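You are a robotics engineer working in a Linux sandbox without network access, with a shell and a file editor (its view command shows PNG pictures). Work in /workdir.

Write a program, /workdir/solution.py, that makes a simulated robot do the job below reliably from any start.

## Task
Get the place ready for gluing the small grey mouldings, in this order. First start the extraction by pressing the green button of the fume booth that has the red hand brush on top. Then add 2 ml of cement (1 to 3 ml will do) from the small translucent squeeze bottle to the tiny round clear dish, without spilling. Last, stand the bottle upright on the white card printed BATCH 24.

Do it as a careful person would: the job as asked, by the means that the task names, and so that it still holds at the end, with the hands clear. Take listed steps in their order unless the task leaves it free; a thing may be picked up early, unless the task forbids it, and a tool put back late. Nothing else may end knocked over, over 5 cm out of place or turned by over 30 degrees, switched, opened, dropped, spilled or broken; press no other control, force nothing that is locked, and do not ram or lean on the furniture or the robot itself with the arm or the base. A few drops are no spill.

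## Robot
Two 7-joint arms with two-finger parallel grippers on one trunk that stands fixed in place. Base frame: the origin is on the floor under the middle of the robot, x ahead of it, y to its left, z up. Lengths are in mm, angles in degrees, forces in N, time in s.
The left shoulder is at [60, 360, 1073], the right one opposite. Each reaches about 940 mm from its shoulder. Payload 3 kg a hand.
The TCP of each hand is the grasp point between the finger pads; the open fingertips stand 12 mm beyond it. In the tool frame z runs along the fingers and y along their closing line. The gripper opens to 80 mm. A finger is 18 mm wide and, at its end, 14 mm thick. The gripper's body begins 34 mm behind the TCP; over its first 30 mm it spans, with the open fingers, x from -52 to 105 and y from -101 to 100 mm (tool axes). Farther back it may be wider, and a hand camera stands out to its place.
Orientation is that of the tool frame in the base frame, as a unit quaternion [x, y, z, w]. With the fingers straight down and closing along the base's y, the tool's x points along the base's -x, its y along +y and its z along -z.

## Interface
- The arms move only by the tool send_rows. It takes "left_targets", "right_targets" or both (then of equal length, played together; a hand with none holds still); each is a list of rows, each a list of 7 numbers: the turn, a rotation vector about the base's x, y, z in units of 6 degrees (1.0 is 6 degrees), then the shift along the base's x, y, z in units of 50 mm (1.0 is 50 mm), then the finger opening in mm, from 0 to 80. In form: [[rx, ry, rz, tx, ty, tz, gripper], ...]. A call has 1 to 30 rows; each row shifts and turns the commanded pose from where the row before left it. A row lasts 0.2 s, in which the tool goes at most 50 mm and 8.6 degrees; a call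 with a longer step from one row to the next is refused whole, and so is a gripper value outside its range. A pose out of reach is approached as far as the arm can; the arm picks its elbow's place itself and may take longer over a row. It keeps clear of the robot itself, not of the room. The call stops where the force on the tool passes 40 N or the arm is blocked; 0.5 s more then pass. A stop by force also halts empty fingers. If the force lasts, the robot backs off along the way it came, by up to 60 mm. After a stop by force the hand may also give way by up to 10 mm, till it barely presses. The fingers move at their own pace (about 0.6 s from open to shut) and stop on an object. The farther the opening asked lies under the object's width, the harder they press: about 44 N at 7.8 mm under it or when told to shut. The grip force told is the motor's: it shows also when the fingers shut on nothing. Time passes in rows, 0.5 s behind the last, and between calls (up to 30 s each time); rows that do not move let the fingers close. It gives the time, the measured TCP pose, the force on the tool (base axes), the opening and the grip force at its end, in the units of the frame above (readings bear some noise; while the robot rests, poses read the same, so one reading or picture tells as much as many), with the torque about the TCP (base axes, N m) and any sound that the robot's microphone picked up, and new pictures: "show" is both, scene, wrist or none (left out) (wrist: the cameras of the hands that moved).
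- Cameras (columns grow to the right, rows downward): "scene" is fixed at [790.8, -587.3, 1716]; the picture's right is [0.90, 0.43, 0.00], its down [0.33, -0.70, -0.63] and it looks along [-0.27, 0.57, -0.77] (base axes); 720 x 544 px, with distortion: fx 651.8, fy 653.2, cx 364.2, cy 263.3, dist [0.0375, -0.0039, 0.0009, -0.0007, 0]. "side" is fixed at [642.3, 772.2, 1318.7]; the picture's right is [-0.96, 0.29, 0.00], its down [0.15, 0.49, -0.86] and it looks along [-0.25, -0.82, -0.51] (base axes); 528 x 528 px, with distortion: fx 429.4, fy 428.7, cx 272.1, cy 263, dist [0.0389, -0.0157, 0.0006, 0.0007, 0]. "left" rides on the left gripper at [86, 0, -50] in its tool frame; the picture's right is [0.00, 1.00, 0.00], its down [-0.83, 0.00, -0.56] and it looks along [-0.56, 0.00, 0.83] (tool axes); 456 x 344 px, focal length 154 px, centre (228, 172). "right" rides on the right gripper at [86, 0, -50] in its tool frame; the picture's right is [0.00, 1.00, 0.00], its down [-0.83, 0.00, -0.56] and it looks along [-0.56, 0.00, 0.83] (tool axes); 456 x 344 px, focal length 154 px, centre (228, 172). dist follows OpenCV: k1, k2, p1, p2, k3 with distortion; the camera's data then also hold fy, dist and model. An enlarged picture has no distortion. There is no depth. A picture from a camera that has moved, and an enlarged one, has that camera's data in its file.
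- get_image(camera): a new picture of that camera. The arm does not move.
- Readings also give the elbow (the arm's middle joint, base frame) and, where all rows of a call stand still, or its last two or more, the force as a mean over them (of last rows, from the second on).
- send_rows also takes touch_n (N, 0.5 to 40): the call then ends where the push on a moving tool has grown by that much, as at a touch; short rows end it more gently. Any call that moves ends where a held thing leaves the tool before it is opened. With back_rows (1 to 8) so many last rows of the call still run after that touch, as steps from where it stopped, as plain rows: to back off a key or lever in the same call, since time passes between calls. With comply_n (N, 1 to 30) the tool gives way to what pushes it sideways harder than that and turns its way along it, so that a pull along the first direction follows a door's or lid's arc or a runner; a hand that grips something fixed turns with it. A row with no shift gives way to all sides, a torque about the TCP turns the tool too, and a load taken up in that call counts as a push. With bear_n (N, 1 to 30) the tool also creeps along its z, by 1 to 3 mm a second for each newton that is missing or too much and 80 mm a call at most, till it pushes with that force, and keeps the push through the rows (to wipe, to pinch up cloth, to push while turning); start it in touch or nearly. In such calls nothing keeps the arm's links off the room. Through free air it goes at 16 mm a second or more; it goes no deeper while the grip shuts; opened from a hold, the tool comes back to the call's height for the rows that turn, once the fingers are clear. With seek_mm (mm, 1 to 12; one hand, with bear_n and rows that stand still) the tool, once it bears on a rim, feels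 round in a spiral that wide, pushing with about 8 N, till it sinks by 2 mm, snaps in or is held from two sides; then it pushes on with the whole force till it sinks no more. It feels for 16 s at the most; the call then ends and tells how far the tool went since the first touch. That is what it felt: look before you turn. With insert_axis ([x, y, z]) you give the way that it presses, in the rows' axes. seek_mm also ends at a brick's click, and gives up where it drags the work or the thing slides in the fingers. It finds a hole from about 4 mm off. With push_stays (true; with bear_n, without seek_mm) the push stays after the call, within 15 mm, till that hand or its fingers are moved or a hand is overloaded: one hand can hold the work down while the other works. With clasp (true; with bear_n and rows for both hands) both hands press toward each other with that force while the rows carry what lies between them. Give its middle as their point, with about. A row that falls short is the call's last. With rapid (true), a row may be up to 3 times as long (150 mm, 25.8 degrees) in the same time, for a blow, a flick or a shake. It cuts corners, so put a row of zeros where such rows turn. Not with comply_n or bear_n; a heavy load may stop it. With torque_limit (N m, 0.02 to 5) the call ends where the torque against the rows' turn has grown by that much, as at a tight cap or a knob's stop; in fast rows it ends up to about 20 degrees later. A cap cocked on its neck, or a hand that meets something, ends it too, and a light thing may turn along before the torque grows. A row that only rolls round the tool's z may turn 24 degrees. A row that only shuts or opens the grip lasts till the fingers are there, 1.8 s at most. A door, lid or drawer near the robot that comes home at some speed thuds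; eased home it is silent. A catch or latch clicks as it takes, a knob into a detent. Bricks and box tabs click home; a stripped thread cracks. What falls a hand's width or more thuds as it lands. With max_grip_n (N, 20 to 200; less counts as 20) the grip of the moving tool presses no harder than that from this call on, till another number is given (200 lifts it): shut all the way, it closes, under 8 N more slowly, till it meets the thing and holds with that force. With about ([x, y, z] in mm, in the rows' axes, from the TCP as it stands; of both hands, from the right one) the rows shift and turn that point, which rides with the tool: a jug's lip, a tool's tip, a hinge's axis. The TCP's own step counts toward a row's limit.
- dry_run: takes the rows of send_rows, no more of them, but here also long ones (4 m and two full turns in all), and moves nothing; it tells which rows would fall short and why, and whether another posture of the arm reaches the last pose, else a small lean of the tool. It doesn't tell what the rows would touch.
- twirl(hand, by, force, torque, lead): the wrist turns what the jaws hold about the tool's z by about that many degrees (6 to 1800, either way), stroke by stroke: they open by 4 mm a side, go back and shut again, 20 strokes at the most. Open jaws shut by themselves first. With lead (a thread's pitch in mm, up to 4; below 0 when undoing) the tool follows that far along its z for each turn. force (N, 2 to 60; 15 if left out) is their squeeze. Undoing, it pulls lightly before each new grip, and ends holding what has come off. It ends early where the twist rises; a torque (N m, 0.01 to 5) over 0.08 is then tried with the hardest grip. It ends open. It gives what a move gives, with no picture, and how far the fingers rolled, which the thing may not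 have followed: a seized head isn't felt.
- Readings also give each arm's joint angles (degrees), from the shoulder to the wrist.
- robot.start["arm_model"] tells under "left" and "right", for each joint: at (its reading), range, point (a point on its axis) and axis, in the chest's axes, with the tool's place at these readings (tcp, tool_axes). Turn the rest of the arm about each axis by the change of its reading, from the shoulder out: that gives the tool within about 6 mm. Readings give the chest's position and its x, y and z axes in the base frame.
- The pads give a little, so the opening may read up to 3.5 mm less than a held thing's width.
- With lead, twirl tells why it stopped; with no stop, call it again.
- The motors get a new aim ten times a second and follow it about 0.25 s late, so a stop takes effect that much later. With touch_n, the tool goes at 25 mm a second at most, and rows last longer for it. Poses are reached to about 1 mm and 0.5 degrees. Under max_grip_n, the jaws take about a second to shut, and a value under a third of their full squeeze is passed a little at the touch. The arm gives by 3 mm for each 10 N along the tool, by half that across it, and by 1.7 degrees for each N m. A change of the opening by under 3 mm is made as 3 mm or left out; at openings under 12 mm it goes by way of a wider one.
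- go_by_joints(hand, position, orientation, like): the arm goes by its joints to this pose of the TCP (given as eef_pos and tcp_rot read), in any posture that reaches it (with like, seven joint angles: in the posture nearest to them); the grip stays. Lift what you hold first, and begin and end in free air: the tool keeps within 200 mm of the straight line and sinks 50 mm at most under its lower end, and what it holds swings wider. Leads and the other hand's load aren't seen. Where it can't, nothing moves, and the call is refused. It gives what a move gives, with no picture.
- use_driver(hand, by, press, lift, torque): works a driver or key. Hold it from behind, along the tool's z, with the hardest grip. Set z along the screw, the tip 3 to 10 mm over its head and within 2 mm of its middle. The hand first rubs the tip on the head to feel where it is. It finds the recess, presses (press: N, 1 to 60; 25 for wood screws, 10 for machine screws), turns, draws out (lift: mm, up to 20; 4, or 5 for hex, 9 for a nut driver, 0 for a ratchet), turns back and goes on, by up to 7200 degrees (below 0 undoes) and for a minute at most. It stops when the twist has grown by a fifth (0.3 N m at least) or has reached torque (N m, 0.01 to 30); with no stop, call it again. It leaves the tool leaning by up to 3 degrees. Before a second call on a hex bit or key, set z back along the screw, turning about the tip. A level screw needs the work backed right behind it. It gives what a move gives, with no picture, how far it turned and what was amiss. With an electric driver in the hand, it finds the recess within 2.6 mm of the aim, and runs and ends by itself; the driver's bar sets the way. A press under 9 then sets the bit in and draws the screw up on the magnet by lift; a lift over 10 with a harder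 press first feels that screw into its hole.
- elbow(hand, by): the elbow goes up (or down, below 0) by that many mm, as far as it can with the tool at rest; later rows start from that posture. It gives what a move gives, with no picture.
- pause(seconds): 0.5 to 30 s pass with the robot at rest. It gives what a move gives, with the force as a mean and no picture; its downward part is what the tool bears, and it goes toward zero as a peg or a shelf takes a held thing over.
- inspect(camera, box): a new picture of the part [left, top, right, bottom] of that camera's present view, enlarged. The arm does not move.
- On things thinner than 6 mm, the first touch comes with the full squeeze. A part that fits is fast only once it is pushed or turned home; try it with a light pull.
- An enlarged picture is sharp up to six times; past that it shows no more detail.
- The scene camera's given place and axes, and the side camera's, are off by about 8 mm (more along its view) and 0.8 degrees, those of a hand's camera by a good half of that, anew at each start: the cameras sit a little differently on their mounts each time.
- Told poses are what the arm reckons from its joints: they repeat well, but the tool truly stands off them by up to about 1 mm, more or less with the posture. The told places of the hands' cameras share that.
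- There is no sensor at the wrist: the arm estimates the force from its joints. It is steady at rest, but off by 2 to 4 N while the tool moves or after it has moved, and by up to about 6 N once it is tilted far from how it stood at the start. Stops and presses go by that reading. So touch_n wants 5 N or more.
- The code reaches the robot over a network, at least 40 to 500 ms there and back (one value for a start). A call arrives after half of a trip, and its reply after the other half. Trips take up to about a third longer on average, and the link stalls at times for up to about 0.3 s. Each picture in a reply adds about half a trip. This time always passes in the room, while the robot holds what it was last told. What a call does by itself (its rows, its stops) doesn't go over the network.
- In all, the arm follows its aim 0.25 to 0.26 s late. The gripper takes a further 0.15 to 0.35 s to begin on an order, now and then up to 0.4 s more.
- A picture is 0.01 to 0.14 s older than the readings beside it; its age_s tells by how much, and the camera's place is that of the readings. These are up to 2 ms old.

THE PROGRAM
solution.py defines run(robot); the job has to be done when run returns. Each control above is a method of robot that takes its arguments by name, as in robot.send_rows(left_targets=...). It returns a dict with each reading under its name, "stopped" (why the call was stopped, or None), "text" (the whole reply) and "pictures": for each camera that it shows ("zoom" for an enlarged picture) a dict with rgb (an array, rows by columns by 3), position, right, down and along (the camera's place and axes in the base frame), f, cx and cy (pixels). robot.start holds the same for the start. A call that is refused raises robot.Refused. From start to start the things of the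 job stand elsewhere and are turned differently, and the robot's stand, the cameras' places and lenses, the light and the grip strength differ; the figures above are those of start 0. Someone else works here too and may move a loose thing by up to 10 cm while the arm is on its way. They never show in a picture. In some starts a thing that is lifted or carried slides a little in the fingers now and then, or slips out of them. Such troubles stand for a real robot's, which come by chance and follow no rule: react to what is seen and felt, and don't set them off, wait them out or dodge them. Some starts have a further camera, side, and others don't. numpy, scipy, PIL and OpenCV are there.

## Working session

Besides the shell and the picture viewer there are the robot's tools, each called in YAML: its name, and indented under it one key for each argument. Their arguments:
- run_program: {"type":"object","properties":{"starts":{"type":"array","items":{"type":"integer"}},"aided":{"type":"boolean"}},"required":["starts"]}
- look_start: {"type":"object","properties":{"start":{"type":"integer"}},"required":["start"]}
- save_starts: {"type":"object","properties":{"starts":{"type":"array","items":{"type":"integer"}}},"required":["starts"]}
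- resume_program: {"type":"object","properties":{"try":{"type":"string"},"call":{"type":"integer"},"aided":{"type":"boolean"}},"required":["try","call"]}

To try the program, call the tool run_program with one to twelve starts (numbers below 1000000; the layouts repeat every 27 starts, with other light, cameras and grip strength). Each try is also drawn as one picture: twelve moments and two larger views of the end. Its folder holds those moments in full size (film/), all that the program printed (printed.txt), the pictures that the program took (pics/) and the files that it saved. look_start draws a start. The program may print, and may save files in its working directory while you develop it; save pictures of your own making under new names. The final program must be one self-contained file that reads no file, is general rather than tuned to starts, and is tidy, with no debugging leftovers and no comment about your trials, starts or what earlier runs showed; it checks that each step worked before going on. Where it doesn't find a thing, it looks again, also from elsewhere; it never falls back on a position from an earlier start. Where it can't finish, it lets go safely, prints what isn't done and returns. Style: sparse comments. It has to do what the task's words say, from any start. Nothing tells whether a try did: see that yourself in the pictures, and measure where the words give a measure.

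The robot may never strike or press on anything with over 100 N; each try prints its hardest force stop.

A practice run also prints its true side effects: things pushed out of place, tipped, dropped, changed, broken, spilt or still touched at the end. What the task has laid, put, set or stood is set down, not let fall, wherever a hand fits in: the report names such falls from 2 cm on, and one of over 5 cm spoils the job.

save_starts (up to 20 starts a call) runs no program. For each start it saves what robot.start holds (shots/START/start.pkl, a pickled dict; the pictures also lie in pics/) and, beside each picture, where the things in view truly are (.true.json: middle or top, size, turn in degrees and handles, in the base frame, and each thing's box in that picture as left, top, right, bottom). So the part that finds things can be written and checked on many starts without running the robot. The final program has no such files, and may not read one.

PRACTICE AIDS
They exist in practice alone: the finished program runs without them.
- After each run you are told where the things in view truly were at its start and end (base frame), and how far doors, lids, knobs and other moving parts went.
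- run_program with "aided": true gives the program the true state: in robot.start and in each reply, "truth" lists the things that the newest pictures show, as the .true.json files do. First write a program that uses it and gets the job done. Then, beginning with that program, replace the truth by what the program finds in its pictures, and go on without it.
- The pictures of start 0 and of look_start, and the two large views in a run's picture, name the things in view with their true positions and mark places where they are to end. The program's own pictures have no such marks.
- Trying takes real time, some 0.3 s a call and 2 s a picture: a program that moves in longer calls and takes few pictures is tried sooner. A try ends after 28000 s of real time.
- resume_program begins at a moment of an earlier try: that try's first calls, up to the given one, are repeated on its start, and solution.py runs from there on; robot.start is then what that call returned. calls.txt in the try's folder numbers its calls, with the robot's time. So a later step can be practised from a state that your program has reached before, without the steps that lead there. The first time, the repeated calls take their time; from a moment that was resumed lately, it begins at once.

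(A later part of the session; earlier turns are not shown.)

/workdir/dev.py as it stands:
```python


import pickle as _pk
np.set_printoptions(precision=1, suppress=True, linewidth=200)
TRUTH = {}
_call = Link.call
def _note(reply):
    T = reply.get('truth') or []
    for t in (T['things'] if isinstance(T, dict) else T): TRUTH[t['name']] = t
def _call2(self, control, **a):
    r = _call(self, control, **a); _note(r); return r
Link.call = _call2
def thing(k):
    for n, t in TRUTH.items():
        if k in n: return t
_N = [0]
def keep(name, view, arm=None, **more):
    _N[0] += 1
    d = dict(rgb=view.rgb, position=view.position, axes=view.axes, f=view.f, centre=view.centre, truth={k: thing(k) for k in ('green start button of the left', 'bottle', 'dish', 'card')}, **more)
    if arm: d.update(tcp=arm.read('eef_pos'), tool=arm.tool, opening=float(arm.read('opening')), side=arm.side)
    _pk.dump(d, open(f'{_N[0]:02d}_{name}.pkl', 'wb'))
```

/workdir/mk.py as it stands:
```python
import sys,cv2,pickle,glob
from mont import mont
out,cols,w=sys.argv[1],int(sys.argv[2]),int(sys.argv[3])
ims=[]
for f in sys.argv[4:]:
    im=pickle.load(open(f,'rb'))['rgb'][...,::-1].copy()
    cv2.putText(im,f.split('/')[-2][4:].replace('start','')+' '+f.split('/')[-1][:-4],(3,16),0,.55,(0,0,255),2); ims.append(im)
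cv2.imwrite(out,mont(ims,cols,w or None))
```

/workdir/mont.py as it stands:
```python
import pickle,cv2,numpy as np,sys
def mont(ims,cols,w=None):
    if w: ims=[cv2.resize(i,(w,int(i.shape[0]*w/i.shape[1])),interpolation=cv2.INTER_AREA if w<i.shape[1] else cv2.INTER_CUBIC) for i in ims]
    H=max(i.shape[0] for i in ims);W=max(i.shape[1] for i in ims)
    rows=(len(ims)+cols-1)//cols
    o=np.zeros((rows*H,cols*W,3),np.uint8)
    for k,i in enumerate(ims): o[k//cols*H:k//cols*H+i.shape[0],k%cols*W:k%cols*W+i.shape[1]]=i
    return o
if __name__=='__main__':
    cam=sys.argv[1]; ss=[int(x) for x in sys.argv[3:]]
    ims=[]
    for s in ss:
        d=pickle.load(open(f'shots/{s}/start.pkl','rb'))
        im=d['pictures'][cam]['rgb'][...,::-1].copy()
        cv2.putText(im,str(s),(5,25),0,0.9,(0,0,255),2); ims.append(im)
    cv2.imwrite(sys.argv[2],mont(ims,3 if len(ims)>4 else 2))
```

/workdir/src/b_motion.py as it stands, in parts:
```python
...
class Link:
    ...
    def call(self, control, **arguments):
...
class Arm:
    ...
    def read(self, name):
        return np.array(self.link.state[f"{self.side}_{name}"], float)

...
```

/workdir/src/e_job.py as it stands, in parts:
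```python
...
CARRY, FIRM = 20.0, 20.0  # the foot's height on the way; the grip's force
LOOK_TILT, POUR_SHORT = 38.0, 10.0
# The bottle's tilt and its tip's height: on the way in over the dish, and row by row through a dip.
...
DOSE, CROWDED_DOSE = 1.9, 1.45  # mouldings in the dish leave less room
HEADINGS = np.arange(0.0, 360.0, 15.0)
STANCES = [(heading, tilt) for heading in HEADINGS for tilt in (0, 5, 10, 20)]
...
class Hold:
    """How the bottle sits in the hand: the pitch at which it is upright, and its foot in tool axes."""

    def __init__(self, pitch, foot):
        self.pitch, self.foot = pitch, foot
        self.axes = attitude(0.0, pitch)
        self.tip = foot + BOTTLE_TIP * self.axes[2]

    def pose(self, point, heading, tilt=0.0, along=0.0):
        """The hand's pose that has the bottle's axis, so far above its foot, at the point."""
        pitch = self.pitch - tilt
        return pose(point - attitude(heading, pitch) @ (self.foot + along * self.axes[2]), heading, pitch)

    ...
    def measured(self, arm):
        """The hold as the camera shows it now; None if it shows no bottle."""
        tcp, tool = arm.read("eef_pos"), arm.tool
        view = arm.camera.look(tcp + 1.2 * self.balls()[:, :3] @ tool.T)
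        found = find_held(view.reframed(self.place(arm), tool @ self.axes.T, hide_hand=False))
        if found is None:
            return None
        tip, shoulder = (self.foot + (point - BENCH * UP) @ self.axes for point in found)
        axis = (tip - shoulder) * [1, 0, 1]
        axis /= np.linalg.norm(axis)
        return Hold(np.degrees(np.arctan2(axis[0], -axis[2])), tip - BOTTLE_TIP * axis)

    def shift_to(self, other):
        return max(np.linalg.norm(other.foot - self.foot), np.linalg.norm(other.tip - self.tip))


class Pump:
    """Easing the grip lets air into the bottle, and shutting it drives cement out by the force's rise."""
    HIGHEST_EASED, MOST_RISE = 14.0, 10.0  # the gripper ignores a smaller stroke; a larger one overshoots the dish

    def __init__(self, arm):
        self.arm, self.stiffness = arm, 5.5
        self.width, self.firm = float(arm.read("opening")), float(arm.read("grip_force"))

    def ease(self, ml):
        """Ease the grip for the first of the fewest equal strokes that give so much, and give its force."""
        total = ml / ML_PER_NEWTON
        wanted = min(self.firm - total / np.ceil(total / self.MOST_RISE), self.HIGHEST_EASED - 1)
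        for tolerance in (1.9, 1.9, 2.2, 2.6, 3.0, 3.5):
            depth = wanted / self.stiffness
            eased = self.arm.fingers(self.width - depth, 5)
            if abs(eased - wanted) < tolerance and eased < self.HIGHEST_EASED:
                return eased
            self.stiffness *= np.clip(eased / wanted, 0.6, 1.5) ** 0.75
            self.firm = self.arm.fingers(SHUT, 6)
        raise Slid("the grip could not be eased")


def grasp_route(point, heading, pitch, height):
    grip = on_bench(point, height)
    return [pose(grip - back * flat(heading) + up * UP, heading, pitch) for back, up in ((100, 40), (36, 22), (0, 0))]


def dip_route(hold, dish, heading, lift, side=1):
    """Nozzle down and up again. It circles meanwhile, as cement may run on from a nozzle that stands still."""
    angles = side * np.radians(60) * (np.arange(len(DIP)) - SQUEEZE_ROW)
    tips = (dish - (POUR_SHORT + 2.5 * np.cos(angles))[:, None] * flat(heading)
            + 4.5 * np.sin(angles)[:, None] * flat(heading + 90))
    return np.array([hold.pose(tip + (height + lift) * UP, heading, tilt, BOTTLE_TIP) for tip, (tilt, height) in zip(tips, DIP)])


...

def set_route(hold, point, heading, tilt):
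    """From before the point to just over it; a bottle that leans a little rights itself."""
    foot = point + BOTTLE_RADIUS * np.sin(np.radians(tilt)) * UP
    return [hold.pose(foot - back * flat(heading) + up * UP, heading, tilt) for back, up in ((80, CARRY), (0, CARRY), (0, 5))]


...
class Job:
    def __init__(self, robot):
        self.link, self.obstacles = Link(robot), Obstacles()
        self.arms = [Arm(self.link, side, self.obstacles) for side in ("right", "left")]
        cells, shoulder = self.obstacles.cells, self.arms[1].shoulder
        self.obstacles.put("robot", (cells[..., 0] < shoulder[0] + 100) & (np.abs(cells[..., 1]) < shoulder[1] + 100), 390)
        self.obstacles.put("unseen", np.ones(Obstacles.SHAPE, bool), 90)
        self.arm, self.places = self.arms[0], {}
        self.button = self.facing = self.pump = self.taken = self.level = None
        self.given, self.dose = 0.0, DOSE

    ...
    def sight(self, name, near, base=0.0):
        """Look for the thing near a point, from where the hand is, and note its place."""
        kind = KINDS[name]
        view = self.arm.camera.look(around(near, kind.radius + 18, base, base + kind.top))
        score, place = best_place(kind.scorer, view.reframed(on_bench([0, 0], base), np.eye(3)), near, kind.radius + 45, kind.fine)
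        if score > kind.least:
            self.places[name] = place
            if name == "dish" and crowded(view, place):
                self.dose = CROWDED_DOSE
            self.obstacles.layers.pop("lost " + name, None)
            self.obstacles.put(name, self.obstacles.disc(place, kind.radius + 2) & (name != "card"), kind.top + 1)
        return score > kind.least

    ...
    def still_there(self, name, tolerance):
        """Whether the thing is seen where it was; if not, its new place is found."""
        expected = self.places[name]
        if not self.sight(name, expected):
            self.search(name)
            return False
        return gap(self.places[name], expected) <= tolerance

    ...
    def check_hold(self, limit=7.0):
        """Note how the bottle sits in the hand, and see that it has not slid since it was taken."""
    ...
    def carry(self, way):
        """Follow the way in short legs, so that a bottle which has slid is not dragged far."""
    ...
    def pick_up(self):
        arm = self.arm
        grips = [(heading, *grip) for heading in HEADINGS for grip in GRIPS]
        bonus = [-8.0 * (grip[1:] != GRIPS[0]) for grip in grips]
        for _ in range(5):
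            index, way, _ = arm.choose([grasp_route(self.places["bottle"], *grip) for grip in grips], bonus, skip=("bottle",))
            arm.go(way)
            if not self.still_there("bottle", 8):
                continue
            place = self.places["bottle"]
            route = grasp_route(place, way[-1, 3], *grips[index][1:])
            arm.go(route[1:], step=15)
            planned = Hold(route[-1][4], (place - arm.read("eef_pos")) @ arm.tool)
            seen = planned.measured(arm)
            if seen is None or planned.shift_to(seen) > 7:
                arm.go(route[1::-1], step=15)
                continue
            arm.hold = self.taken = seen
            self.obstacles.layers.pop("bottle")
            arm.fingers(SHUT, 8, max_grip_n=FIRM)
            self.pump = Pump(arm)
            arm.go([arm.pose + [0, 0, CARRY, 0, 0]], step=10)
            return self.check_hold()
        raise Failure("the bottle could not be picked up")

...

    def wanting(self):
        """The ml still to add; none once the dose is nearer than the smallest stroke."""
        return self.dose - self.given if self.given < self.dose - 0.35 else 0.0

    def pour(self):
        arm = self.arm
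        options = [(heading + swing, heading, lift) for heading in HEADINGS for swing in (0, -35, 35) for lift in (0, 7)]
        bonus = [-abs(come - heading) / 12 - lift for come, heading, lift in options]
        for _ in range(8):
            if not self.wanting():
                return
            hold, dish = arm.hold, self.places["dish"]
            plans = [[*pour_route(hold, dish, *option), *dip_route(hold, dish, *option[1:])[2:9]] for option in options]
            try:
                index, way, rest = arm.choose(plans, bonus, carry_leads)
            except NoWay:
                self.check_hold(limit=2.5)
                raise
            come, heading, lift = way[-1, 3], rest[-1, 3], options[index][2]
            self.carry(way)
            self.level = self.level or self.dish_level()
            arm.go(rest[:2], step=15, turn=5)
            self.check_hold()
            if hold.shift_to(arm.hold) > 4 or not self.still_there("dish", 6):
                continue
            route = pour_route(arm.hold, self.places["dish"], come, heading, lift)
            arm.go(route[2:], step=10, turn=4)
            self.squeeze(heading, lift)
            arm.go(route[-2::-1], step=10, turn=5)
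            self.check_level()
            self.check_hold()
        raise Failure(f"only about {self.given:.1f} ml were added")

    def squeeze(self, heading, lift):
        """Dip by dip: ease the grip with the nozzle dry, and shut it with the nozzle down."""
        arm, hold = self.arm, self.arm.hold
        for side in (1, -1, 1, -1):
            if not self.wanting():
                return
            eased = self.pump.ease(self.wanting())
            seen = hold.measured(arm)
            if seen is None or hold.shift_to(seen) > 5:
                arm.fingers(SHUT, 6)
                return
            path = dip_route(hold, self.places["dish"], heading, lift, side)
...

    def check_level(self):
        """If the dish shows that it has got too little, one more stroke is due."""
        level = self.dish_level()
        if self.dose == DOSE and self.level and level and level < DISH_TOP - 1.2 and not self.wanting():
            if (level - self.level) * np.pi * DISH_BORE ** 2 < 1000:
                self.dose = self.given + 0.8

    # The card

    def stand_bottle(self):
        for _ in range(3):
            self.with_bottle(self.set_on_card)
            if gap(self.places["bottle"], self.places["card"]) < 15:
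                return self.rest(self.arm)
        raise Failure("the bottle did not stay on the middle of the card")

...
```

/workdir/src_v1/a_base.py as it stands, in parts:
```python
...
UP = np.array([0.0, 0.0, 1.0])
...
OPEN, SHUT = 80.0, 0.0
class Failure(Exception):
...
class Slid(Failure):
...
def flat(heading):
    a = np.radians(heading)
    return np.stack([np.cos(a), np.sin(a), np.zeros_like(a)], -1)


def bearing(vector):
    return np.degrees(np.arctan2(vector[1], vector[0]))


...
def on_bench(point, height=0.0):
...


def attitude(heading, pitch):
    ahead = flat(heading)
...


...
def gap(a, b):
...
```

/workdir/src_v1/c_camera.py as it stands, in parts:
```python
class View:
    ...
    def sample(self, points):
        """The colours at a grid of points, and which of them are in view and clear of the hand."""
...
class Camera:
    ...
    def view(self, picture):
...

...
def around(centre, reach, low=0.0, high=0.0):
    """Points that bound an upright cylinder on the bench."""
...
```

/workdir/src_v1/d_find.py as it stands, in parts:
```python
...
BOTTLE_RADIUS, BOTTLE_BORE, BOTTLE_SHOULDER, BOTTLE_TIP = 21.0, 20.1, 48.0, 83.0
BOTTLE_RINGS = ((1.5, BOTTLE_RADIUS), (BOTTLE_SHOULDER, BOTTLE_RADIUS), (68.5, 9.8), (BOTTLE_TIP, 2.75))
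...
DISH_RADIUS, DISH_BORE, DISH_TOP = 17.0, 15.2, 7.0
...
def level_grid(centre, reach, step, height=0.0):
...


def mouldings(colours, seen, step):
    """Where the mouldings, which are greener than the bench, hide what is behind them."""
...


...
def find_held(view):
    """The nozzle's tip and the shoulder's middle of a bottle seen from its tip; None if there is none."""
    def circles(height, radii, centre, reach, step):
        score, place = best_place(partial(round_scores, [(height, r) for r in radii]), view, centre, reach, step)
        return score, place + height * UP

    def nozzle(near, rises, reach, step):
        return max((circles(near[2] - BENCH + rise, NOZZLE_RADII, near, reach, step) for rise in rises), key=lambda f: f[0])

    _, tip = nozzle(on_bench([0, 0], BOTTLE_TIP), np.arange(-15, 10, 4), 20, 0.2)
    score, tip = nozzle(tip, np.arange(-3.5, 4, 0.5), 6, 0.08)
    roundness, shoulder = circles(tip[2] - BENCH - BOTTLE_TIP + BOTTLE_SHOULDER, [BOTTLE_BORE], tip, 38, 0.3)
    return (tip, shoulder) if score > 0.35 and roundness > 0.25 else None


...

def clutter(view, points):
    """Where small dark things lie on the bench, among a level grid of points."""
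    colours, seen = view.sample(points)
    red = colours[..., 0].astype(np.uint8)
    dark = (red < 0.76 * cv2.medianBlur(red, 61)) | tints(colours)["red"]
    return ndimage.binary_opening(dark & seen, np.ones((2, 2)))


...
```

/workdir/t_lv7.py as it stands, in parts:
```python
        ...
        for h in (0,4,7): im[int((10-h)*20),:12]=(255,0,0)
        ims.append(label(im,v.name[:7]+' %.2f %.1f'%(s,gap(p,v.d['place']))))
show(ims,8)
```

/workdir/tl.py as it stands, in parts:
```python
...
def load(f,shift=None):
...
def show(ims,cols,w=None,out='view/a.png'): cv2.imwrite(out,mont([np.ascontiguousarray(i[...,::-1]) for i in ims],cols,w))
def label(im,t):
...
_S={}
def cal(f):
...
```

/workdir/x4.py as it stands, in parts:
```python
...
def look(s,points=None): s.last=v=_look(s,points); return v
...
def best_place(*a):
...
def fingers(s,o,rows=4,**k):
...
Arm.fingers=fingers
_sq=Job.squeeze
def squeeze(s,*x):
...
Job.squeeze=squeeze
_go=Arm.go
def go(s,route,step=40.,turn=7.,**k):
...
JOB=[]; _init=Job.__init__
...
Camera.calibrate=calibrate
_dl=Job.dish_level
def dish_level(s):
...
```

```bash
cd /workdir && cp -r src src_v2 && python - <<'E'
import re
p='src/e_job.py'; s=open(p).read()
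def rep(a,b,n=1):
    global s
    assert s.count(a)>=1,a
    s=s.replace(a,b)
def between(a,b,new):
    global s
    i=s.index(a); j=s.index(b,i); s=s[:i]+new+s[j:]
between('LOOK_TILT, POUR_SHORT','HEADINGS =','''LOOK_TILT, DRY_TILT, POUR_SHORT = 38.0, 80.0, 11.0
# At this fill, cement first covers the nozzle at this tilt; each further degree lets so much run out.
USUAL_FILL, USUAL_COVER, ML_PER_DEGREE = 24.5, 99.2, 2.15
ML_PER_NEWTON, ML_PER_MM = 0.12, 0.57  # of the grip's rise; of the level's rise in the dish
DOSE, ENOUGH = 2.0, 1.5
''')
rep('''    def __init__(self, pitch, foot):
        self.pitch, self.foot = pitch, foot
''','''    def __init__(self, pitch, foot, grasped):
        self.pitch, self.foot, self.grasped = pitch, foot, grasped
''')
between('        axis = (tip - shoulder) * [1, 0, 1]','    def shift_to','''        pitch = np.degrees(np.arctan2(tip[0] - shoulder[0], shoulder[2] - tip[2]))
        if abs(pitch - self.grasped) < 1.2:  # the arm tells the angle better than the camera does
            pitch = self.grasped
        return Hold(pitch, tip - BOTTLE_TIP * attitude(0.0, pitch)[2], self.grasped)

''')
between('    HIGHEST_EASED, MOST_RISE','def grasp_route','''    HIGHEST_EASED, RISE = 14.5, 6.0  # the gripper ignores a smaller stroke; a larger one overshoots the dish

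    def __init__(self, arm):
        self.arm, self.stiffness = arm, 5.5
        self.width, self.firm = float(arm.read("opening")), float(arm.read("grip_force"))

    def ease(self):
        wanted = min(self.firm - self.RISE, self.HIGHEST_EASED - 1.5)
        for tolerance in (1.9, 1.9, 2.2, 2.6, 3.0, 3.5):
            eased = self.arm.fingers(self.width - wanted / self.stiffness, 5)
            if abs(eased - wanted) < tolerance and eased < self.HIGHEST_EASED:
                return eased
            self.stiffness *= np.clip(eased / wanted, 0.6, 1.5) ** 0.75
            self.firm = self.arm.fingers(SHUT, 6)
        raise Slid("the grip could not be eased")


''')
between('def dip_route','def set_route','''def over_dish(hold, dish, heading, lift, tilt):
    """The nozzle over the dish; the farther the bottle is tilted, the closer it comes to the bench."""
    c, s = np.cos(np.radians(tilt)), np.sin(np.radians(tilt))
    height = max(r * s + (BOTTLE_TIP - h) * c for h, r in BOTTLE_RINGS) + 3.5 + 0.3 * max(USUAL_COVER - tilt, 0) + lift
    return hold.pose(dish - POUR_SHORT * flat(heading) + height * UP, heading, tilt, BOTTLE_TIP)


def pour_route(hold, dish, come, heading, lift, tilts=()):
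    """From upright before the dish, by a half tilt for a last look, to the nozzle over it."""
    return [hold.pose(dish - 85 * flat(come) + CARRY * UP, come),
            hold.pose(dish - 45 * flat(come) + 99 * UP, come, LOOK_TILT, BOTTLE_TIP),
            *(over_dish(hold, dish, heading, lift, tilt) for tilt in (LOOK_TILT, 55, 70, DRY_TILT, *tilts))]


''')
rep('''self.taken = self.level = None
        self.given, self.dose = 0.0, DOSE''','''self.taken = self.tilt = self.last_view = None
        self.given, self.crowded = 0.0, False''')
rep('''                self.dose = CROWDED_DOSE''','''                self.crowded = True
            if name == "bottle" and self.tilt is None:
                self.fill = fill_level(view, place)''')
rep('planned = Hold(route[-1][4], (place - arm.read("eef_pos")) @ arm.tool)','planned = Hold(arm.pose[4], (place - arm.read("eef_pos")) @ arm.tool, arm.pose[4])')
between('    def wanting(self)','    # The card','''    def pour(self):
        arm = self.arm
        if self.tilt is None:
            self.tilt = USUAL_COVER - ((self.fill or USUAL_FILL + 5) - USUAL_FILL) * np.pi * BOTTLE_BORE ** 2 / 1000 / ML_PER_DEGREE
        options = [(heading + swing, heading, lift) for heading in HEADINGS for swing in (0, -35, 35) for lift in (0, 4, 8)]
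        bonus = [-abs(come - heading) / 12 - 2 * lift for come, heading, lift in options]
        for _ in range(8):
            if self.given >= ENOUGH:
                return
            hold, dish = arm.hold, self.places["dish"]
            plans = [pour_route(hold, dish, *option, (90, self.tilt, self.tilt + 2.5)) for option in options]
            try:
                index, way, rest = arm.choose(plans, bonus, carry_leads)
            except NoWay:
                self.check_hold(limit=2.5)
                raise
            come, heading, lift = way[-1, 3], rest[-1, 3], options[index][2]
            self.carry(way)
            arm.go(rest[:2], step=15, turn=5)
            self.check_hold()
            if hold.shift_to(arm.hold) > 4 or not self.still_there("dish", 6):
                continue
            route = pour_route(arm.hold, self.places["dish"], come, heading, lift)
            arm.go(route[2:], step=10, turn=4)
            self.dose(partial(over_dish, arm.hold, self.places["dish"], heading, lift))
            arm.go(route[-2::-1], step=10, turn=5)
            self.check_hold()
        raise Failure(f"only about {self.given:.1f} ml were added")

    def dose(self, tilted):
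        """Squeeze dip by dip. Cement may run on by itself, so each dip covers the nozzle by little more."""
        arm, hold = self.arm, self.arm.hold
        level = self.dish_level()
        for _ in range(12):
            eased = self.pump.ease()
            seen = hold.measured(arm)
            if seen is None or hold.shift_to(seen) > 3:
                arm.fingers(SHUT, 6)
                return
            arm.go([tilted(90), tilted(self.tilt - 3)], step=6, turn=3)
            arm.go([tilted(self.tilt)], turn=0.8)
            self.tilt = hold.pitch - arm.pose[4]
            stroke = ML_PER_NEWTON * (arm.fingers(SHUT, 10) - eased)
            arm.go([tilted(90), tilted(DRY_TILT)], step=6, turn=3)
            before, level = level, self.dish_level()
            self.given += (level - before) * ML_PER_MM if level and before else stroke
            if self.given >= ENOUGH:
                return
            self.tilt += np.clip((DOSE - self.given) / ML_PER_DEGREE, 0.25, 0.65)

    def dish_level(self):
        dish = self.places["dish"]
        for _ in range(3):
            self.link.call("pause", seconds=2)
            level = cement_level(self.arm.camera.look(around(dish, DISH_RADIUS + 7, high=DISH_TOP)), dish)
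            if level:
                return level
        return None

''')
open(p,'w').write(s)
p='src/d_find.py'; s=open(p).read()
between('    _, tip = nozzle(on_bench([0, 0], BOTTLE_TIP), np.arange(-15','    roundness, shoulder','''    expected = on_bench([0, 0], BOTTLE_TIP)
    guesses = expected, nozzle(expected, np.arange(-15, 10, 4), 20, 0.2)[1]
    score, tip = max((nozzle(guess, np.arange(-3.5, 4, 0.5), 6, 0.08) for guess in guesses), key=lambda f: f[0])
''')
rep('if score > 0.35 and roundness > 0.25 else None','if min(score, roundness) > 0.22 and score + roundness > 0.7 else None')
rep('''def clutter(''','''def fill_level(view, bottle):
    """The height of the cement's dark edge on the bottle's near wall; None if it isn't clear."""
    heights = np.arange(8.0, 44.0, 0.1)
    wall = bottle + BOTTLE_BORE * flat(bearing(view.position - bottle) + np.arange(-50, 50, 1.5))
    red = np.log(view.sample(wall + heights[:, None, None] * UP)[0][..., 0] + 10)
    steps = -np.median(ndimage.gaussian_filter(red, (5, 2), (1, 0)), 1)
    return heights[np.argmax(steps)] if steps.max() > 0.004 else None


def clutter(''')
open(p,'w').write(s)
p='x4.py'; s=open(p).read()
between('_sq=Job.squeeze','_go=Arm.go','''_sq=Job.dose
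def dose(s,t):
    print('\\nDOSE h%.0f l%d'%t.args[2:],'fill',s.fill and round(s.fill,1),'crowded'*s.crowded,end=' '); _sq(s,t); print(f"given {s.given:.2f}",end='| ')
Job.dose=dose
''')
between('_dl=Job.dish_level','_sa=Job','''_cl=cement_level
def cement_level(v,dish):
    l=_cl(v,dish); s=JOB[0]; keep('level',v,s.arm,place=dish,tilt=s.tilt); print('t%.1f'%s.tilt,'L',l and round(l,1),end='| '); return l
_ch=Arm.choose
def choose(s,plans,bonus=0.,leads=None,skip=()):
    try: return _ch(s,plans,bonus,leads,skip)
    except NoWay:
        if s.hold: _pk.dump(dict(state={k:v for k,v in s.link.state.items() if k!='pictures'},start=s.link.robot.start,layers=s.obstacles.layers,hold=s.hold.__dict__,places=JOB[0].places),open('noway.dat','wb')); print('NOWAY',end='| ')
        raise
Arm.choose=choose
''')
open(p,'w').write(s)
E
cat > t_fill2.py <<'E'
from tl import *
for run in sorted(glob.glob(sys.argv[1])):
    o=[]
    for f in sorted(glob.glob(run+'/*bottle.pkl')):
        v=load(f); p=v.d['place']
        if v.d['score']<.22: continue
        heights = np.arange(8.0, 44.0, 0.1)
        wall = p + BOTTLE_BORE * flat(bearing(v.position - p) + np.arange(-50, 50, 1.5))
        red = np.log(v.sample(wall + heights[:, None, None] * UP)[0][..., 0] + 10)
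        st = -np.median(ndimage.gaussian_filter(red, (5, 2), (1, 0)), 1); k=np.argmax(st)
        o.append('%.1f(%.0f/%.0f)'%(heights[k],1000*st[k],1000*st[np.abs(heights-heights[k])>2.5].max()))
    print(run[5:],*o)
E
python t_fill2.py 'runs/0[23][23789]_*'| grep '('; python build.py dev.py x4.py
```

```text
022_start57 41.9(0/0) 23.5(6/1)
022_start82 21.8(0/0) 24.7(5/1)
023_start77 32.9(0/0) 24.3(6/1) 23.7(9/0) 23.7(6/1) 25.5(3/2)
023_start82 12.3(0/0) 25.0(4/2) 24.0(5/1) 23.8(5/1) 25.9(3/2)
023_start83 24.0(1/1) 24.3(6/1) 14.0(4/1)
023_start85 24.8(2/1) 24.9(4/2) 24.2(4/1)
023_start86 25.0(2/1) 24.2(6/1) 25.4(2/1)
023_start88 39.4(0/0) 24.0(5/1) 25.1(4/2)
027_start83 26.5(1/1) 24.0(6/1) 25.4(1/1) 25.7(4/2) 24.7(4/1) 25.8(4/2) 42.2(1/1)
028_start110 27.5(1/0) 24.0(7/1) 27.6(1/1) 23.5(8/1)
028_start56 23.1(1/1) 23.5(7/1) 24.1(3/2)
039_start109 23.0(2/1) 25.0(5/1) 26.1(5/2)
039_start112 22.4(2/1) 24.0(6/2) 24.1(6/1)
039_start115 28.5(0/0) 24.1(5/1) 25.5(3/1)
039_start137 23.1(2/1) 23.9(6/1) 22.6(2/2)
```

```bash
cd /workdir && sed -i 's/ML_PER_DEGREE = 24.5, 99.2/ML_PER_DEGREE = 24.2, 99.2/' src/e_job.py && sed -i 's/steps.max() > 0.004/steps.max() > 0.003/' src/d_find.py && python build.py dev.py x4.py && python -c "import solution"
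```

```text
(no output)
```

run_program:
  starts: [137,112,109,113]
  aided: true

```text
start 137: the program ran to its end; ended at 169 s after 101 calls; force stops 0; side effects: none; picture: runs/045_start137/film.png
truly, at the start (base frame, mm): green start button of the left fume booth middle [844.0, -213.0, 898.0], slid to -0.0 (shut 0.0, open 4.0); squeeze bottle of plastic cement middle [562.0, 254.0, 791.0], turned 67.0 degrees; clear cement dish middle [473.0, 316.0, 753.0], turned -9.0 degrees; batch card middle [364.0, 299.0, 751.0], turned 97.0 degrees; cone peg middle [606.0, 220.0, 752.0], turned -70.0 degrees; cone peg middle [586.0, 204.0, 752.0], turned 150.0 degrees; plain-headed moulding middle [650.0, 277.0, 754.0], turned -65.0 degrees; cone peg middle [602.0, 201.0, 752.0], turned 160.0 degrees; cone peg middle [620.0, 221.0, 752.0], turned 10.0 degrees; cone peg middle [594.0, 187.0, 752.0], turned -30.0 degrees; cone peg middle [632.0, 208.0, 752.0], turned -120.0 degrees; cone peg middle [615.0, 195.0, 752.0], turned -10.0 degrees; cone peg middle [586.0, 173.0, 752.0], turned 70.0 degrees; cone peg middle [607.0, 181.0, 752.0], turned 25.0 degrees; cone peg middle [630.0, 192.0, 752.0], turned 110.0 degrees; cone peg middle [609.0, 163.0, 752.0], turned -140.0 degrees
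truly, at the end (base frame, mm): green start button of the left fume booth middle [844.0, -213.0, 898.0], slid to -0.0 (shut 0.0, open 4.0); squeeze bottle of plastic cement middle [364.0, 300.0, 794.0], turned 52.0 degrees; clear cement dish middle [473.0, 316.0, 753.0], turned -9.0 degrees; batch card middle [364.0, 299.0, 751.0], turned 97.0 degrees
truly, parts that move: green start button of the left fume booth slides from 0 (shut) to 4 (open) mm: -0 at the start, -0 to 3.6 on the way, -0 at the end; red stop button of the left fume booth slides from 0 (shut) to 4 (open) mm: -0 at the start, -0 to -0 on the way, -0 at the end; fan speed knob of the left fume booth turns from 0 (shut) to 120 (open) degrees: 0 at the start, 0 to 0 on the way, 0 at the end
survey| 42 b 0.44 e1.3 | 46 c 0.70 e0.5 | 52 d 0.78 e0.6 | 56 b 0.39 e0.6 | .19.5 ......82 d 0.78 e0.1 | 
DOSE h-105 l0 fill 24.1  t99.3 L 3.9| (19.5) 19.1 (16.2) 19.5 (12.6) .19.6 t99.2 L 5.3| (11.9) .19.5 t99.6 L 6.5| (12.3) .19.5 t99.9 L 7.3| given 1.94| ....151 c 0.53 e1.4 | ..touch 1.0| .165 b 0.36 e1.2 | Done: the extraction is on, about 1.9 ml were added, and the bottle stands on the card.

start 112: the program ran to its end; ended at 181 s after 110 calls; force stops 0; side effects: none; picture: runs/045_start112/film.png
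truly, at the start (base frame, mm): green start button of the left fume booth middle [844.0, -163.0, 898.0], slid to -0.0 (shut 0.0, open 4.0); squeeze bottle of plastic cement middle [523.0, 483.0, 791.0], turned 66.0 degrees; clear cement dish middle [522.0, 130.0, 753.0], turned 31.0 degrees; batch card middle [468.0, 240.0, 751.0], turned -62.0 degrees; cone peg middle [586.0, 254.0, 752.0], turned 150.0 degrees; cone peg middle [606.0, 270.0, 752.0], turned -70.0 degrees; cone peg middle [594.0, 237.0, 752.0], turned -30.0 degrees; cone peg middle [602.0, 251.0, 752.0], turned 160.0 degrees; cone peg middle [586.0, 223.0, 752.0], turned 70.0 degrees; cone peg middle [620.0, 271.0, 752.0], turned 10.0 degrees; cone peg middle [607.0, 231.0, 752.0], turned 25.0 degrees; cone peg middle [615.0, 245.0, 752.0], turned -10.0 degrees; cone peg middle [609.0, 213.0, 752.0], turned -140.0 degrees; cone peg middle [632.0, 258.0, 752.0], turned -120.0 degrees; cone peg middle [630.0, 242.0, 752.0], turned 110.0 degrees; plain-headed moulding middle [650.0, 327.0, 754.0], turned -65.0 degrees
truly, at the end (base frame, mm): green start button of the left fume booth middle [844.0, -163.0, 898.0], slid to -0.0 (shut 0.0, open 4.0); squeeze bottle of plastic cement middle [468.0, 239.0, 794.0], turned -130.0 degrees; clear cement dish middle [522.0, 130.0, 753.0], turned 31.0 degrees; batch card middle [468.0, 240.0, 751.0], turned -62.0 degrees
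truly, parts that move: green start button of the left fume booth slides from 0 (shut) to 4 (open) mm: -0 at the start, -0 to 3.7 on the way, -0 at the end; red stop button of the left fume booth slides from 0 (shut) to 4 (open) mm: -0 at the start, -0 to -0 on the way, -0 at the end; fan speed knob of the left fume booth turns from 0 (shut) to 120 (open) degrees: 0 at the start, 0 to 0 on the way, 0 at the end
survey| 41 b 0.40 e1.2 | 45 c 0.69 e0.5 | 51 d 0.77 e0.7 | 56 b 0.42 e1.0 | .17.8 .........90 d 0.76 e0.6 | 
DOSE h255 l0 fill 24.6  t99.0 L 4.5| (9.1) 16.9 (9.0) 16.6 (11.4) .17.3 t98.8 L None| t98.8 L None| t98.8 L None| (11.6) .17.3 t99.2 L 6.4| (11.9) .17.2 t99.4 L 7.8| given 2.19| ....163 c 0.61 e0.6 | ..touch 0.2| .177 b 0.35 e0.9 | Done: the extraction is on, about 2.2 ml were added, and the bottle stands on the card.

start 109: the program ran to its end; ended at 189 s after 112 calls; force stops 0; side effects: none; picture: runs/045_start109/film.png
truly, at the start (base frame, mm): green start button of the left fume booth middle [844.0, -213.0, 898.0], slid to -0.0 (shut 0.0, open 4.0); squeeze bottle of plastic cement middle [570.0, 122.0, 791.0], turned -160.0 degrees; clear cement dish middle [685.0, 395.0, 753.0], turned 120.0 degrees; batch card middle [362.0, 191.0, 751.0], turned 153.0 degrees; plain-headed moulding middle [650.0, 277.0, 754.0], turned -65.0 degrees; sheet of paper with paint spots middle [908.0, 405.0, 1060.0], its own corners [[854.0, 456.0, 1060.0], [862.0, 346.0, 1060.0], [962.0, 353.0, 1060.0], [954.0, 463.0, 1060.0]], 100% lying open; plate moulding middle [795.0, 299.0, 752.0], turned 80.0 degrees; plate moulding middle [794.0, 317.0, 752.0], turned -30.0 degrees; crumpled tape scrap middle [757.0, 185.0, 753.0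], turned -125.0 degrees; plain-headed moulding middle [800.0, 281.0, 754.0], turned 110.0 degrees; plate moulding middle [808.0, 308.0, 752.0], turned -80.0 degrees; blue dispensing needle middle [748.0, 168.0, 753.0], turned -148.0 degrees; plain-headed moulding middle [811.0, 351.0, 754.0], turned 30.0 degrees; crumpled tape scrap middle [775.0, 176.0, 753.0], turned -40.0 degrees; plate moulding middle [819.0, 219.0, 752.0], turned 10.0 degrees; thumb key of the lighter middle [807.0, 181.0, 756.0], slid to -0.0 (shut 0.0, open 5.0)
truly, at the end (base frame, mm): green start button of the left fume booth middle [844.0, -213.0, 898.0], slid to -0.0 (shut 0.0, open 4.0); squeeze bottle of plastic cement middle [362.0, 191.0, 794.0], turned 80.0 degrees; clear cement dish middle [686.0, 395.0, 753.0], turned 120.0 degrees; batch card middle [362.0, 191.0, 751.0], turned 153.0 degrees
truly, parts that move: green start button of the left fume booth slides from 0 (shut) to 4 (open) mm: -0 at the start, -0 to 3.5 on the way, -0 at the end; thumb key of the lighter slides from 0 (shut) to 5 (open) mm: -0 at the start, -0 to -0 on the way, -0 at the end; red stop button of the left fume booth slides from 0 (shut) to 4 (open) mm: -0 at the start, -0 to -0 on the way, -0 at the end; fan speed knob of the left fume booth turns from 0 (shut) to 120 (open) degrees: 0 at the start, 0 to 0 on the way, 0 at the end
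survey| 41 b 0.44 e0.6 | 45 c 0.72 e0.9 | 52 d 0.52 e1.2 | 61 b 0.31 e1.1 | .16.8 .......93 d 0.61 e0.6 | 
DOSE h-315 l4 fill 24.9 crowded t98.8 L None| t98.8 L None| t98.8 L None| (8.8) 16.2 (9.0) .16.6 t99.0 L None| t99.0 L None| t99.0 L None| (9.0) .17.0 t99.7 L None| t99.7 L None| t99.7 L None| given 1.87| .......172 c 0.57 e0.9 | ..touch 0.2| .186 b 0.36 e0.5 | Done: the extraction is on, about 1.9 ml were added, and the bottle stands on the card.

start 113: the program ran to its end; ended at 190 s after 120 calls; force stops 0; side effects: none; picture: runs/045_start113/film.png
truly, at the start (base frame, mm): green start button of the left fume booth middle [844.0, -213.0, 898.0], slid to -0.0 (shut 0.0, open 4.0); squeeze bottle of plastic cement middle [568.0, 270.0, 791.0], turned -58.0 degrees; clear cement dish middle [638.0, 97.0, 753.0], turned -171.0 degrees; batch card middle [450.0, 183.0, 751.0], turned 156.0 degrees; cone peg middle [586.0, 204.0, 752.0], turned 150.0 degrees; cone peg middle [586.0, 173.0, 752.0], turned 70.0 degrees; cone peg middle [594.0, 187.0, 752.0], turned -30.0 degrees; cone peg middle [602.0, 201.0, 752.0], turned 160.0 degrees; cone peg middle [606.0, 220.0, 752.0], turned -70.0 degrees; cone peg middle [607.0, 181.0, 752.0], turned 25.0 degrees; cone peg middle [609.0, 163.0, 752.0], turned -140.0 degrees; cone peg middle [615.0, 195.0, 752.0], turned -10.0 degrees; cone peg middle [620.0, 221.0, 752.0], turned 10.0 degrees; cone peg middle [632.0, 208.0, 752.0], turned -120.0 degrees; cone peg middle [630.0, 192.0, 752.0], turned 110.0 degrees; plain-headed moulding middle [650.0, 277.0, 754.0], turned -65.0 degrees
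truly, at the end (base frame, mm): green start button of the left fume booth middle [844.0, -213.0, 898.0], slid to -0.0 (shut 0.0, open 4.0); squeeze bottle of plastic cement middle [452.0, 180.0, 794.0], turned 17.0 degrees; clear cement dish middle [638.0, 97.0, 753.0], turned -171.0 degrees; batch card middle [450.0, 183.0, 751.0], turned 156.0 degrees
truly, parts that move: green start button of the left fume booth slides from 0 (shut) to 4 (open) mm: -0 at the start, -0 to 3.6 on the way, -0 at the end; red stop button of the left fume booth slides from 0 (shut) to 4 (open) mm: -0 at the start, -0 to -0 on the way, -0 at the end; fan speed knob of the left fume booth turns from 0 (shut) to 120 (open) degrees: 0 at the start, 0 to 0 on the way, 0 at the end
survey| 40 b 0.37 e2.5 | 44 c 0.64 e1.7 | 50 d 0.81 e1.8 | 55 b 0.40 e1.4 | .16.3 ......78 d 0.77 e0.4 | 
DOSE h0 l0 fill 24.4  t99.1 L 3.5| (8.4) 15.9 (8.0) 15.9 (11.5) .15.8 t99.4 L None| t99.4 L None| t99.4 L None| (10.8) .15.9 t99.9 L 5.3| (11.3) .16.2 t100.1 L 5.9| (11.4) .15.8 t100.4 L 7.0| given 2.10| ........174 c 0.55 e2.9 | ..notouch -0.7| .186 b 0.35 e1.5 | Done: the extraction is on, about 2.1 ml were added, and the bottle stands on the card.
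```

```bash
cd /workdir && python mk.py view/a.png 6 304 runs/045_start137/*level.pkl $(ls runs/045_start112/*level.pkl | sed -n '1p;2p;4,9p') $(ls runs/045_start109/*level.pkl | sed -n '1p;3p;4p;6p;7p;9p')  runs/045_start113/*level.pkl
```

```text
(no output)
```

View /workdir/view/a.png

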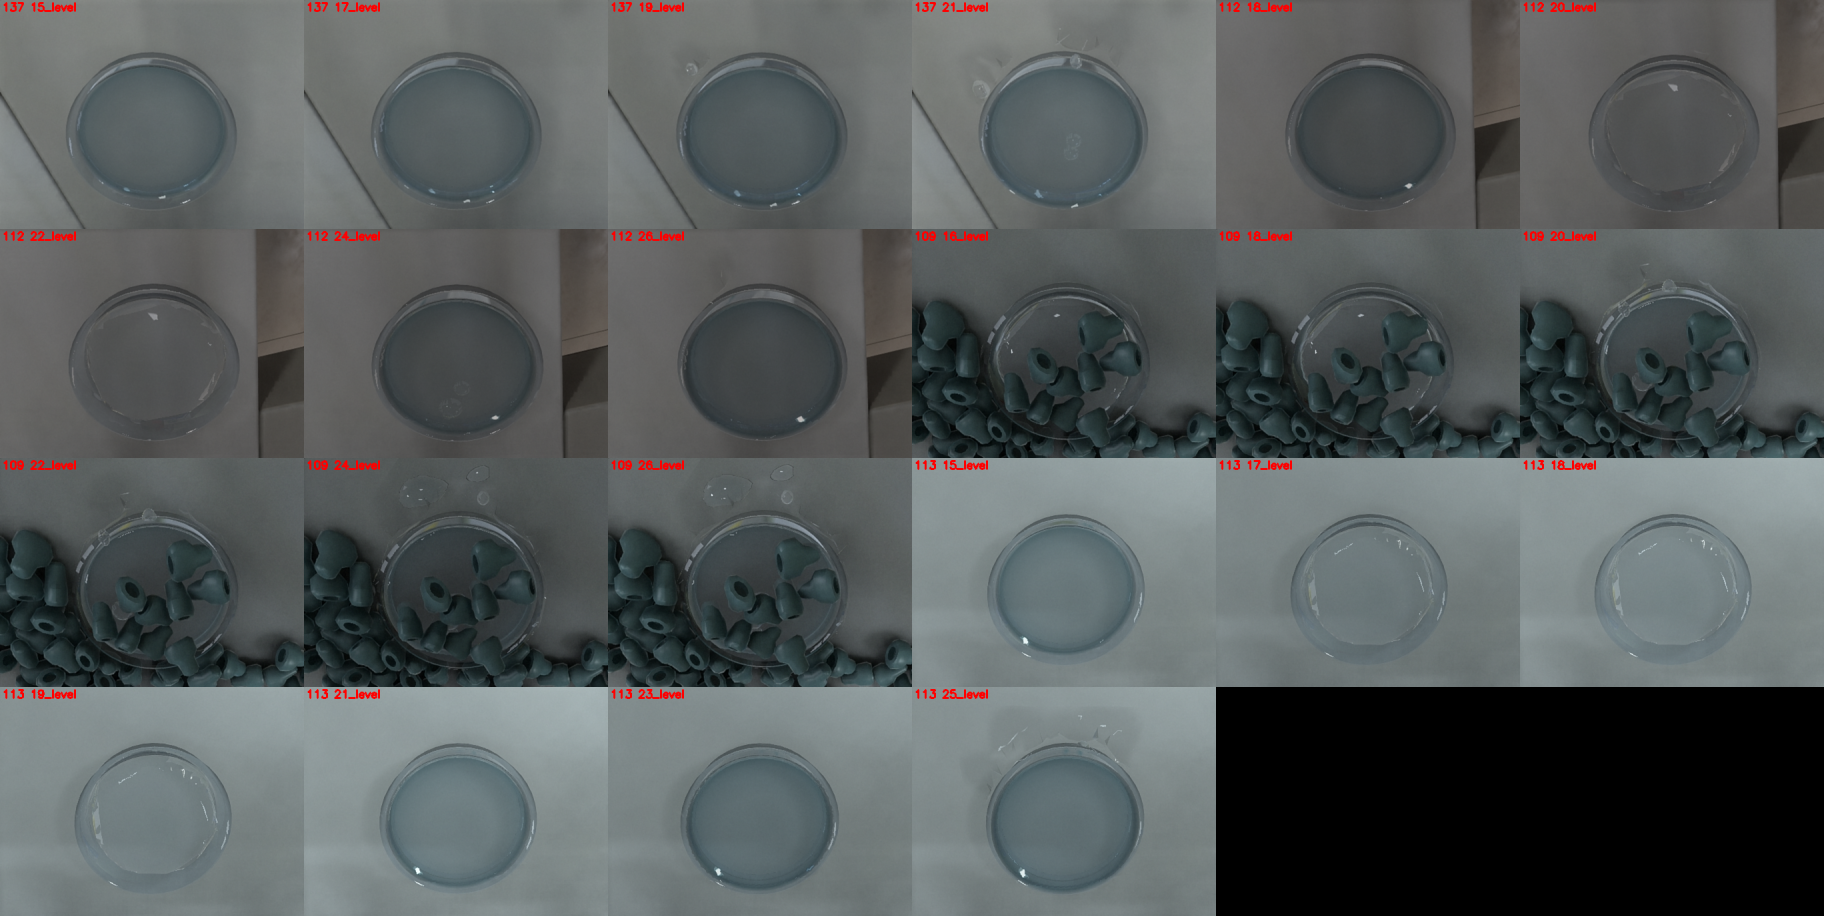

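```bash
cd /workdir && cat > t_rect.py <<'E'
from tl import *
ims=[]
for f in sys.argv[2:]:
    v=load(f); p=v.d['place']; g=level_grid(p,24,.12,6.)
    c=v.sample(g)[0]; r=np.linalg.norm((g-p)[...,:2],axis=-1); m=mouldings(c,r<99,.12)
    ref=np.median(c[(r>19)&~m],0); ins=np.median(c[(r<13)&~m],0); e=np.median(c[(r>12.5)&(r<14.5)&~m],0)
    tint=lambda x:100*np.log(x[2]/x[0]/ref[2]*ref[0])
    print(v.name,'in %.1f edge %.1f'%(tint(ins),tint(e)),end=' | ')
    c=c/ref*130; gr=c.mean(-1,keepdims=True); c=np.clip((gr-130)*1.6+130+(c-gr)*4,0,255).astype(np.uint8)
    ims.append(label(c,v.name))
show(ims,int(sys.argv[1]))
E
python t_rect.py 4 runs/045_start109/{18,22,26}_level.pkl runs/039_start109/20_level.pkl runs/045_start112/{18,22,24,26}_level.pkl
```

```text
109 18_level in 3.6 edge 4.5 | 109 22_level in 7.2 edge 11.5 | 109 26_level in 7.8 edge 13.2 | 109 20_level in 14.3 edge 19.0 | 112 18_level in 8.0 edge 15.0 | 112 22_level in 3.8 edge 4.4 | 112 24_level in 8.1 edge 16.3 | 112 26_level in 10.0 edge 17.4 | 
```

View /workdir/view/a.png

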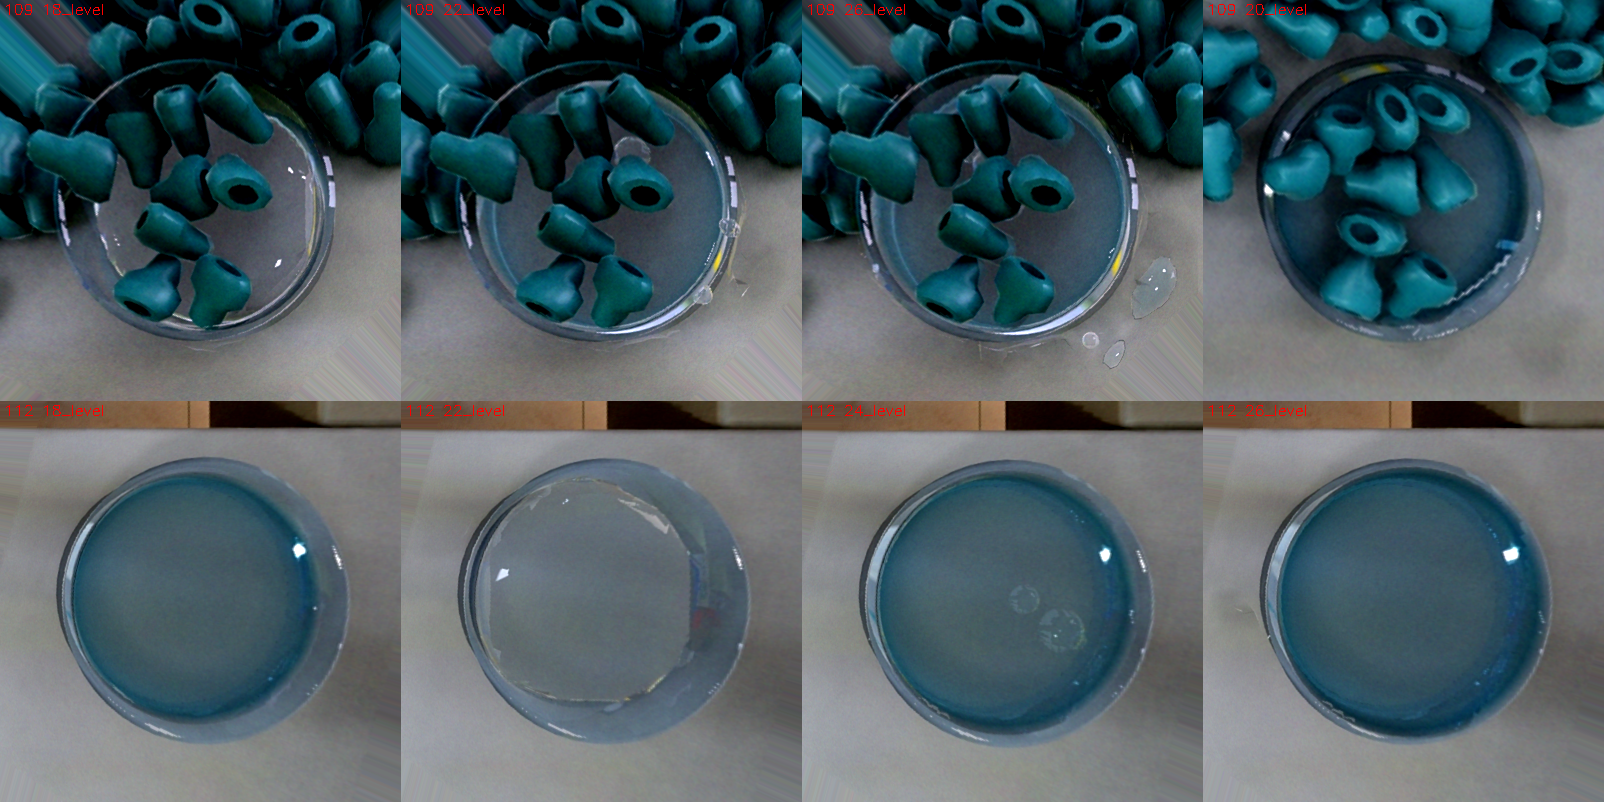

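```bash
cd /workdir && cat > t_lv11.py <<'E'
from tl import *
ims=[]
for f in sys.argv[2:]:
    v=load(f); p=v.d['place']
    sc,q=best_place(partial(round_scores,[(7.,17.)],in_heap=True),v,p,22,.15)
    if gap(p,q)<2.5: p=q
    hs=np.arange(-1.,11,.1); a=bearing(p-v.position)+np.arange(-130,130,1.)
    c=v.sample(p+(13.6+.3*hs[::-1,None,None])*flat(a)+hs[::-1,None,None]*UP)[0]
    L=np.log(c+10); ch=ndimage.gaussian_filter(L[...,2]-L[...,0],1.5); ch-=np.percentile(ch,10)
    c=np.clip(c*130/np.median(c),0,255); c=np.clip((c-130)*2+130,0,255).astype(np.uint8); c[::10,:6]=(255,0,0)
    g=np.clip(ch*1200+30,0,255).astype(np.uint8)[...,None].repeat(3,2); g[::10,:6]=(255,0,0)
    ims.append(label(np.vstack([c,g]),v.name+' %.2f %.1f'%(sc,gap(v.d['place'],q))))
show(ims,int(sys.argv[1]))
E
python t_lv11.py 6 runs/045_start109/{18,22,26}_level.pkl runs/045_start112/{18,24,26}_level.pkl runs/045_start137/{15,19,21}_level.pkl runs/045_start113/{15,19,25}_level.pkl
```

```text
(no output)
```

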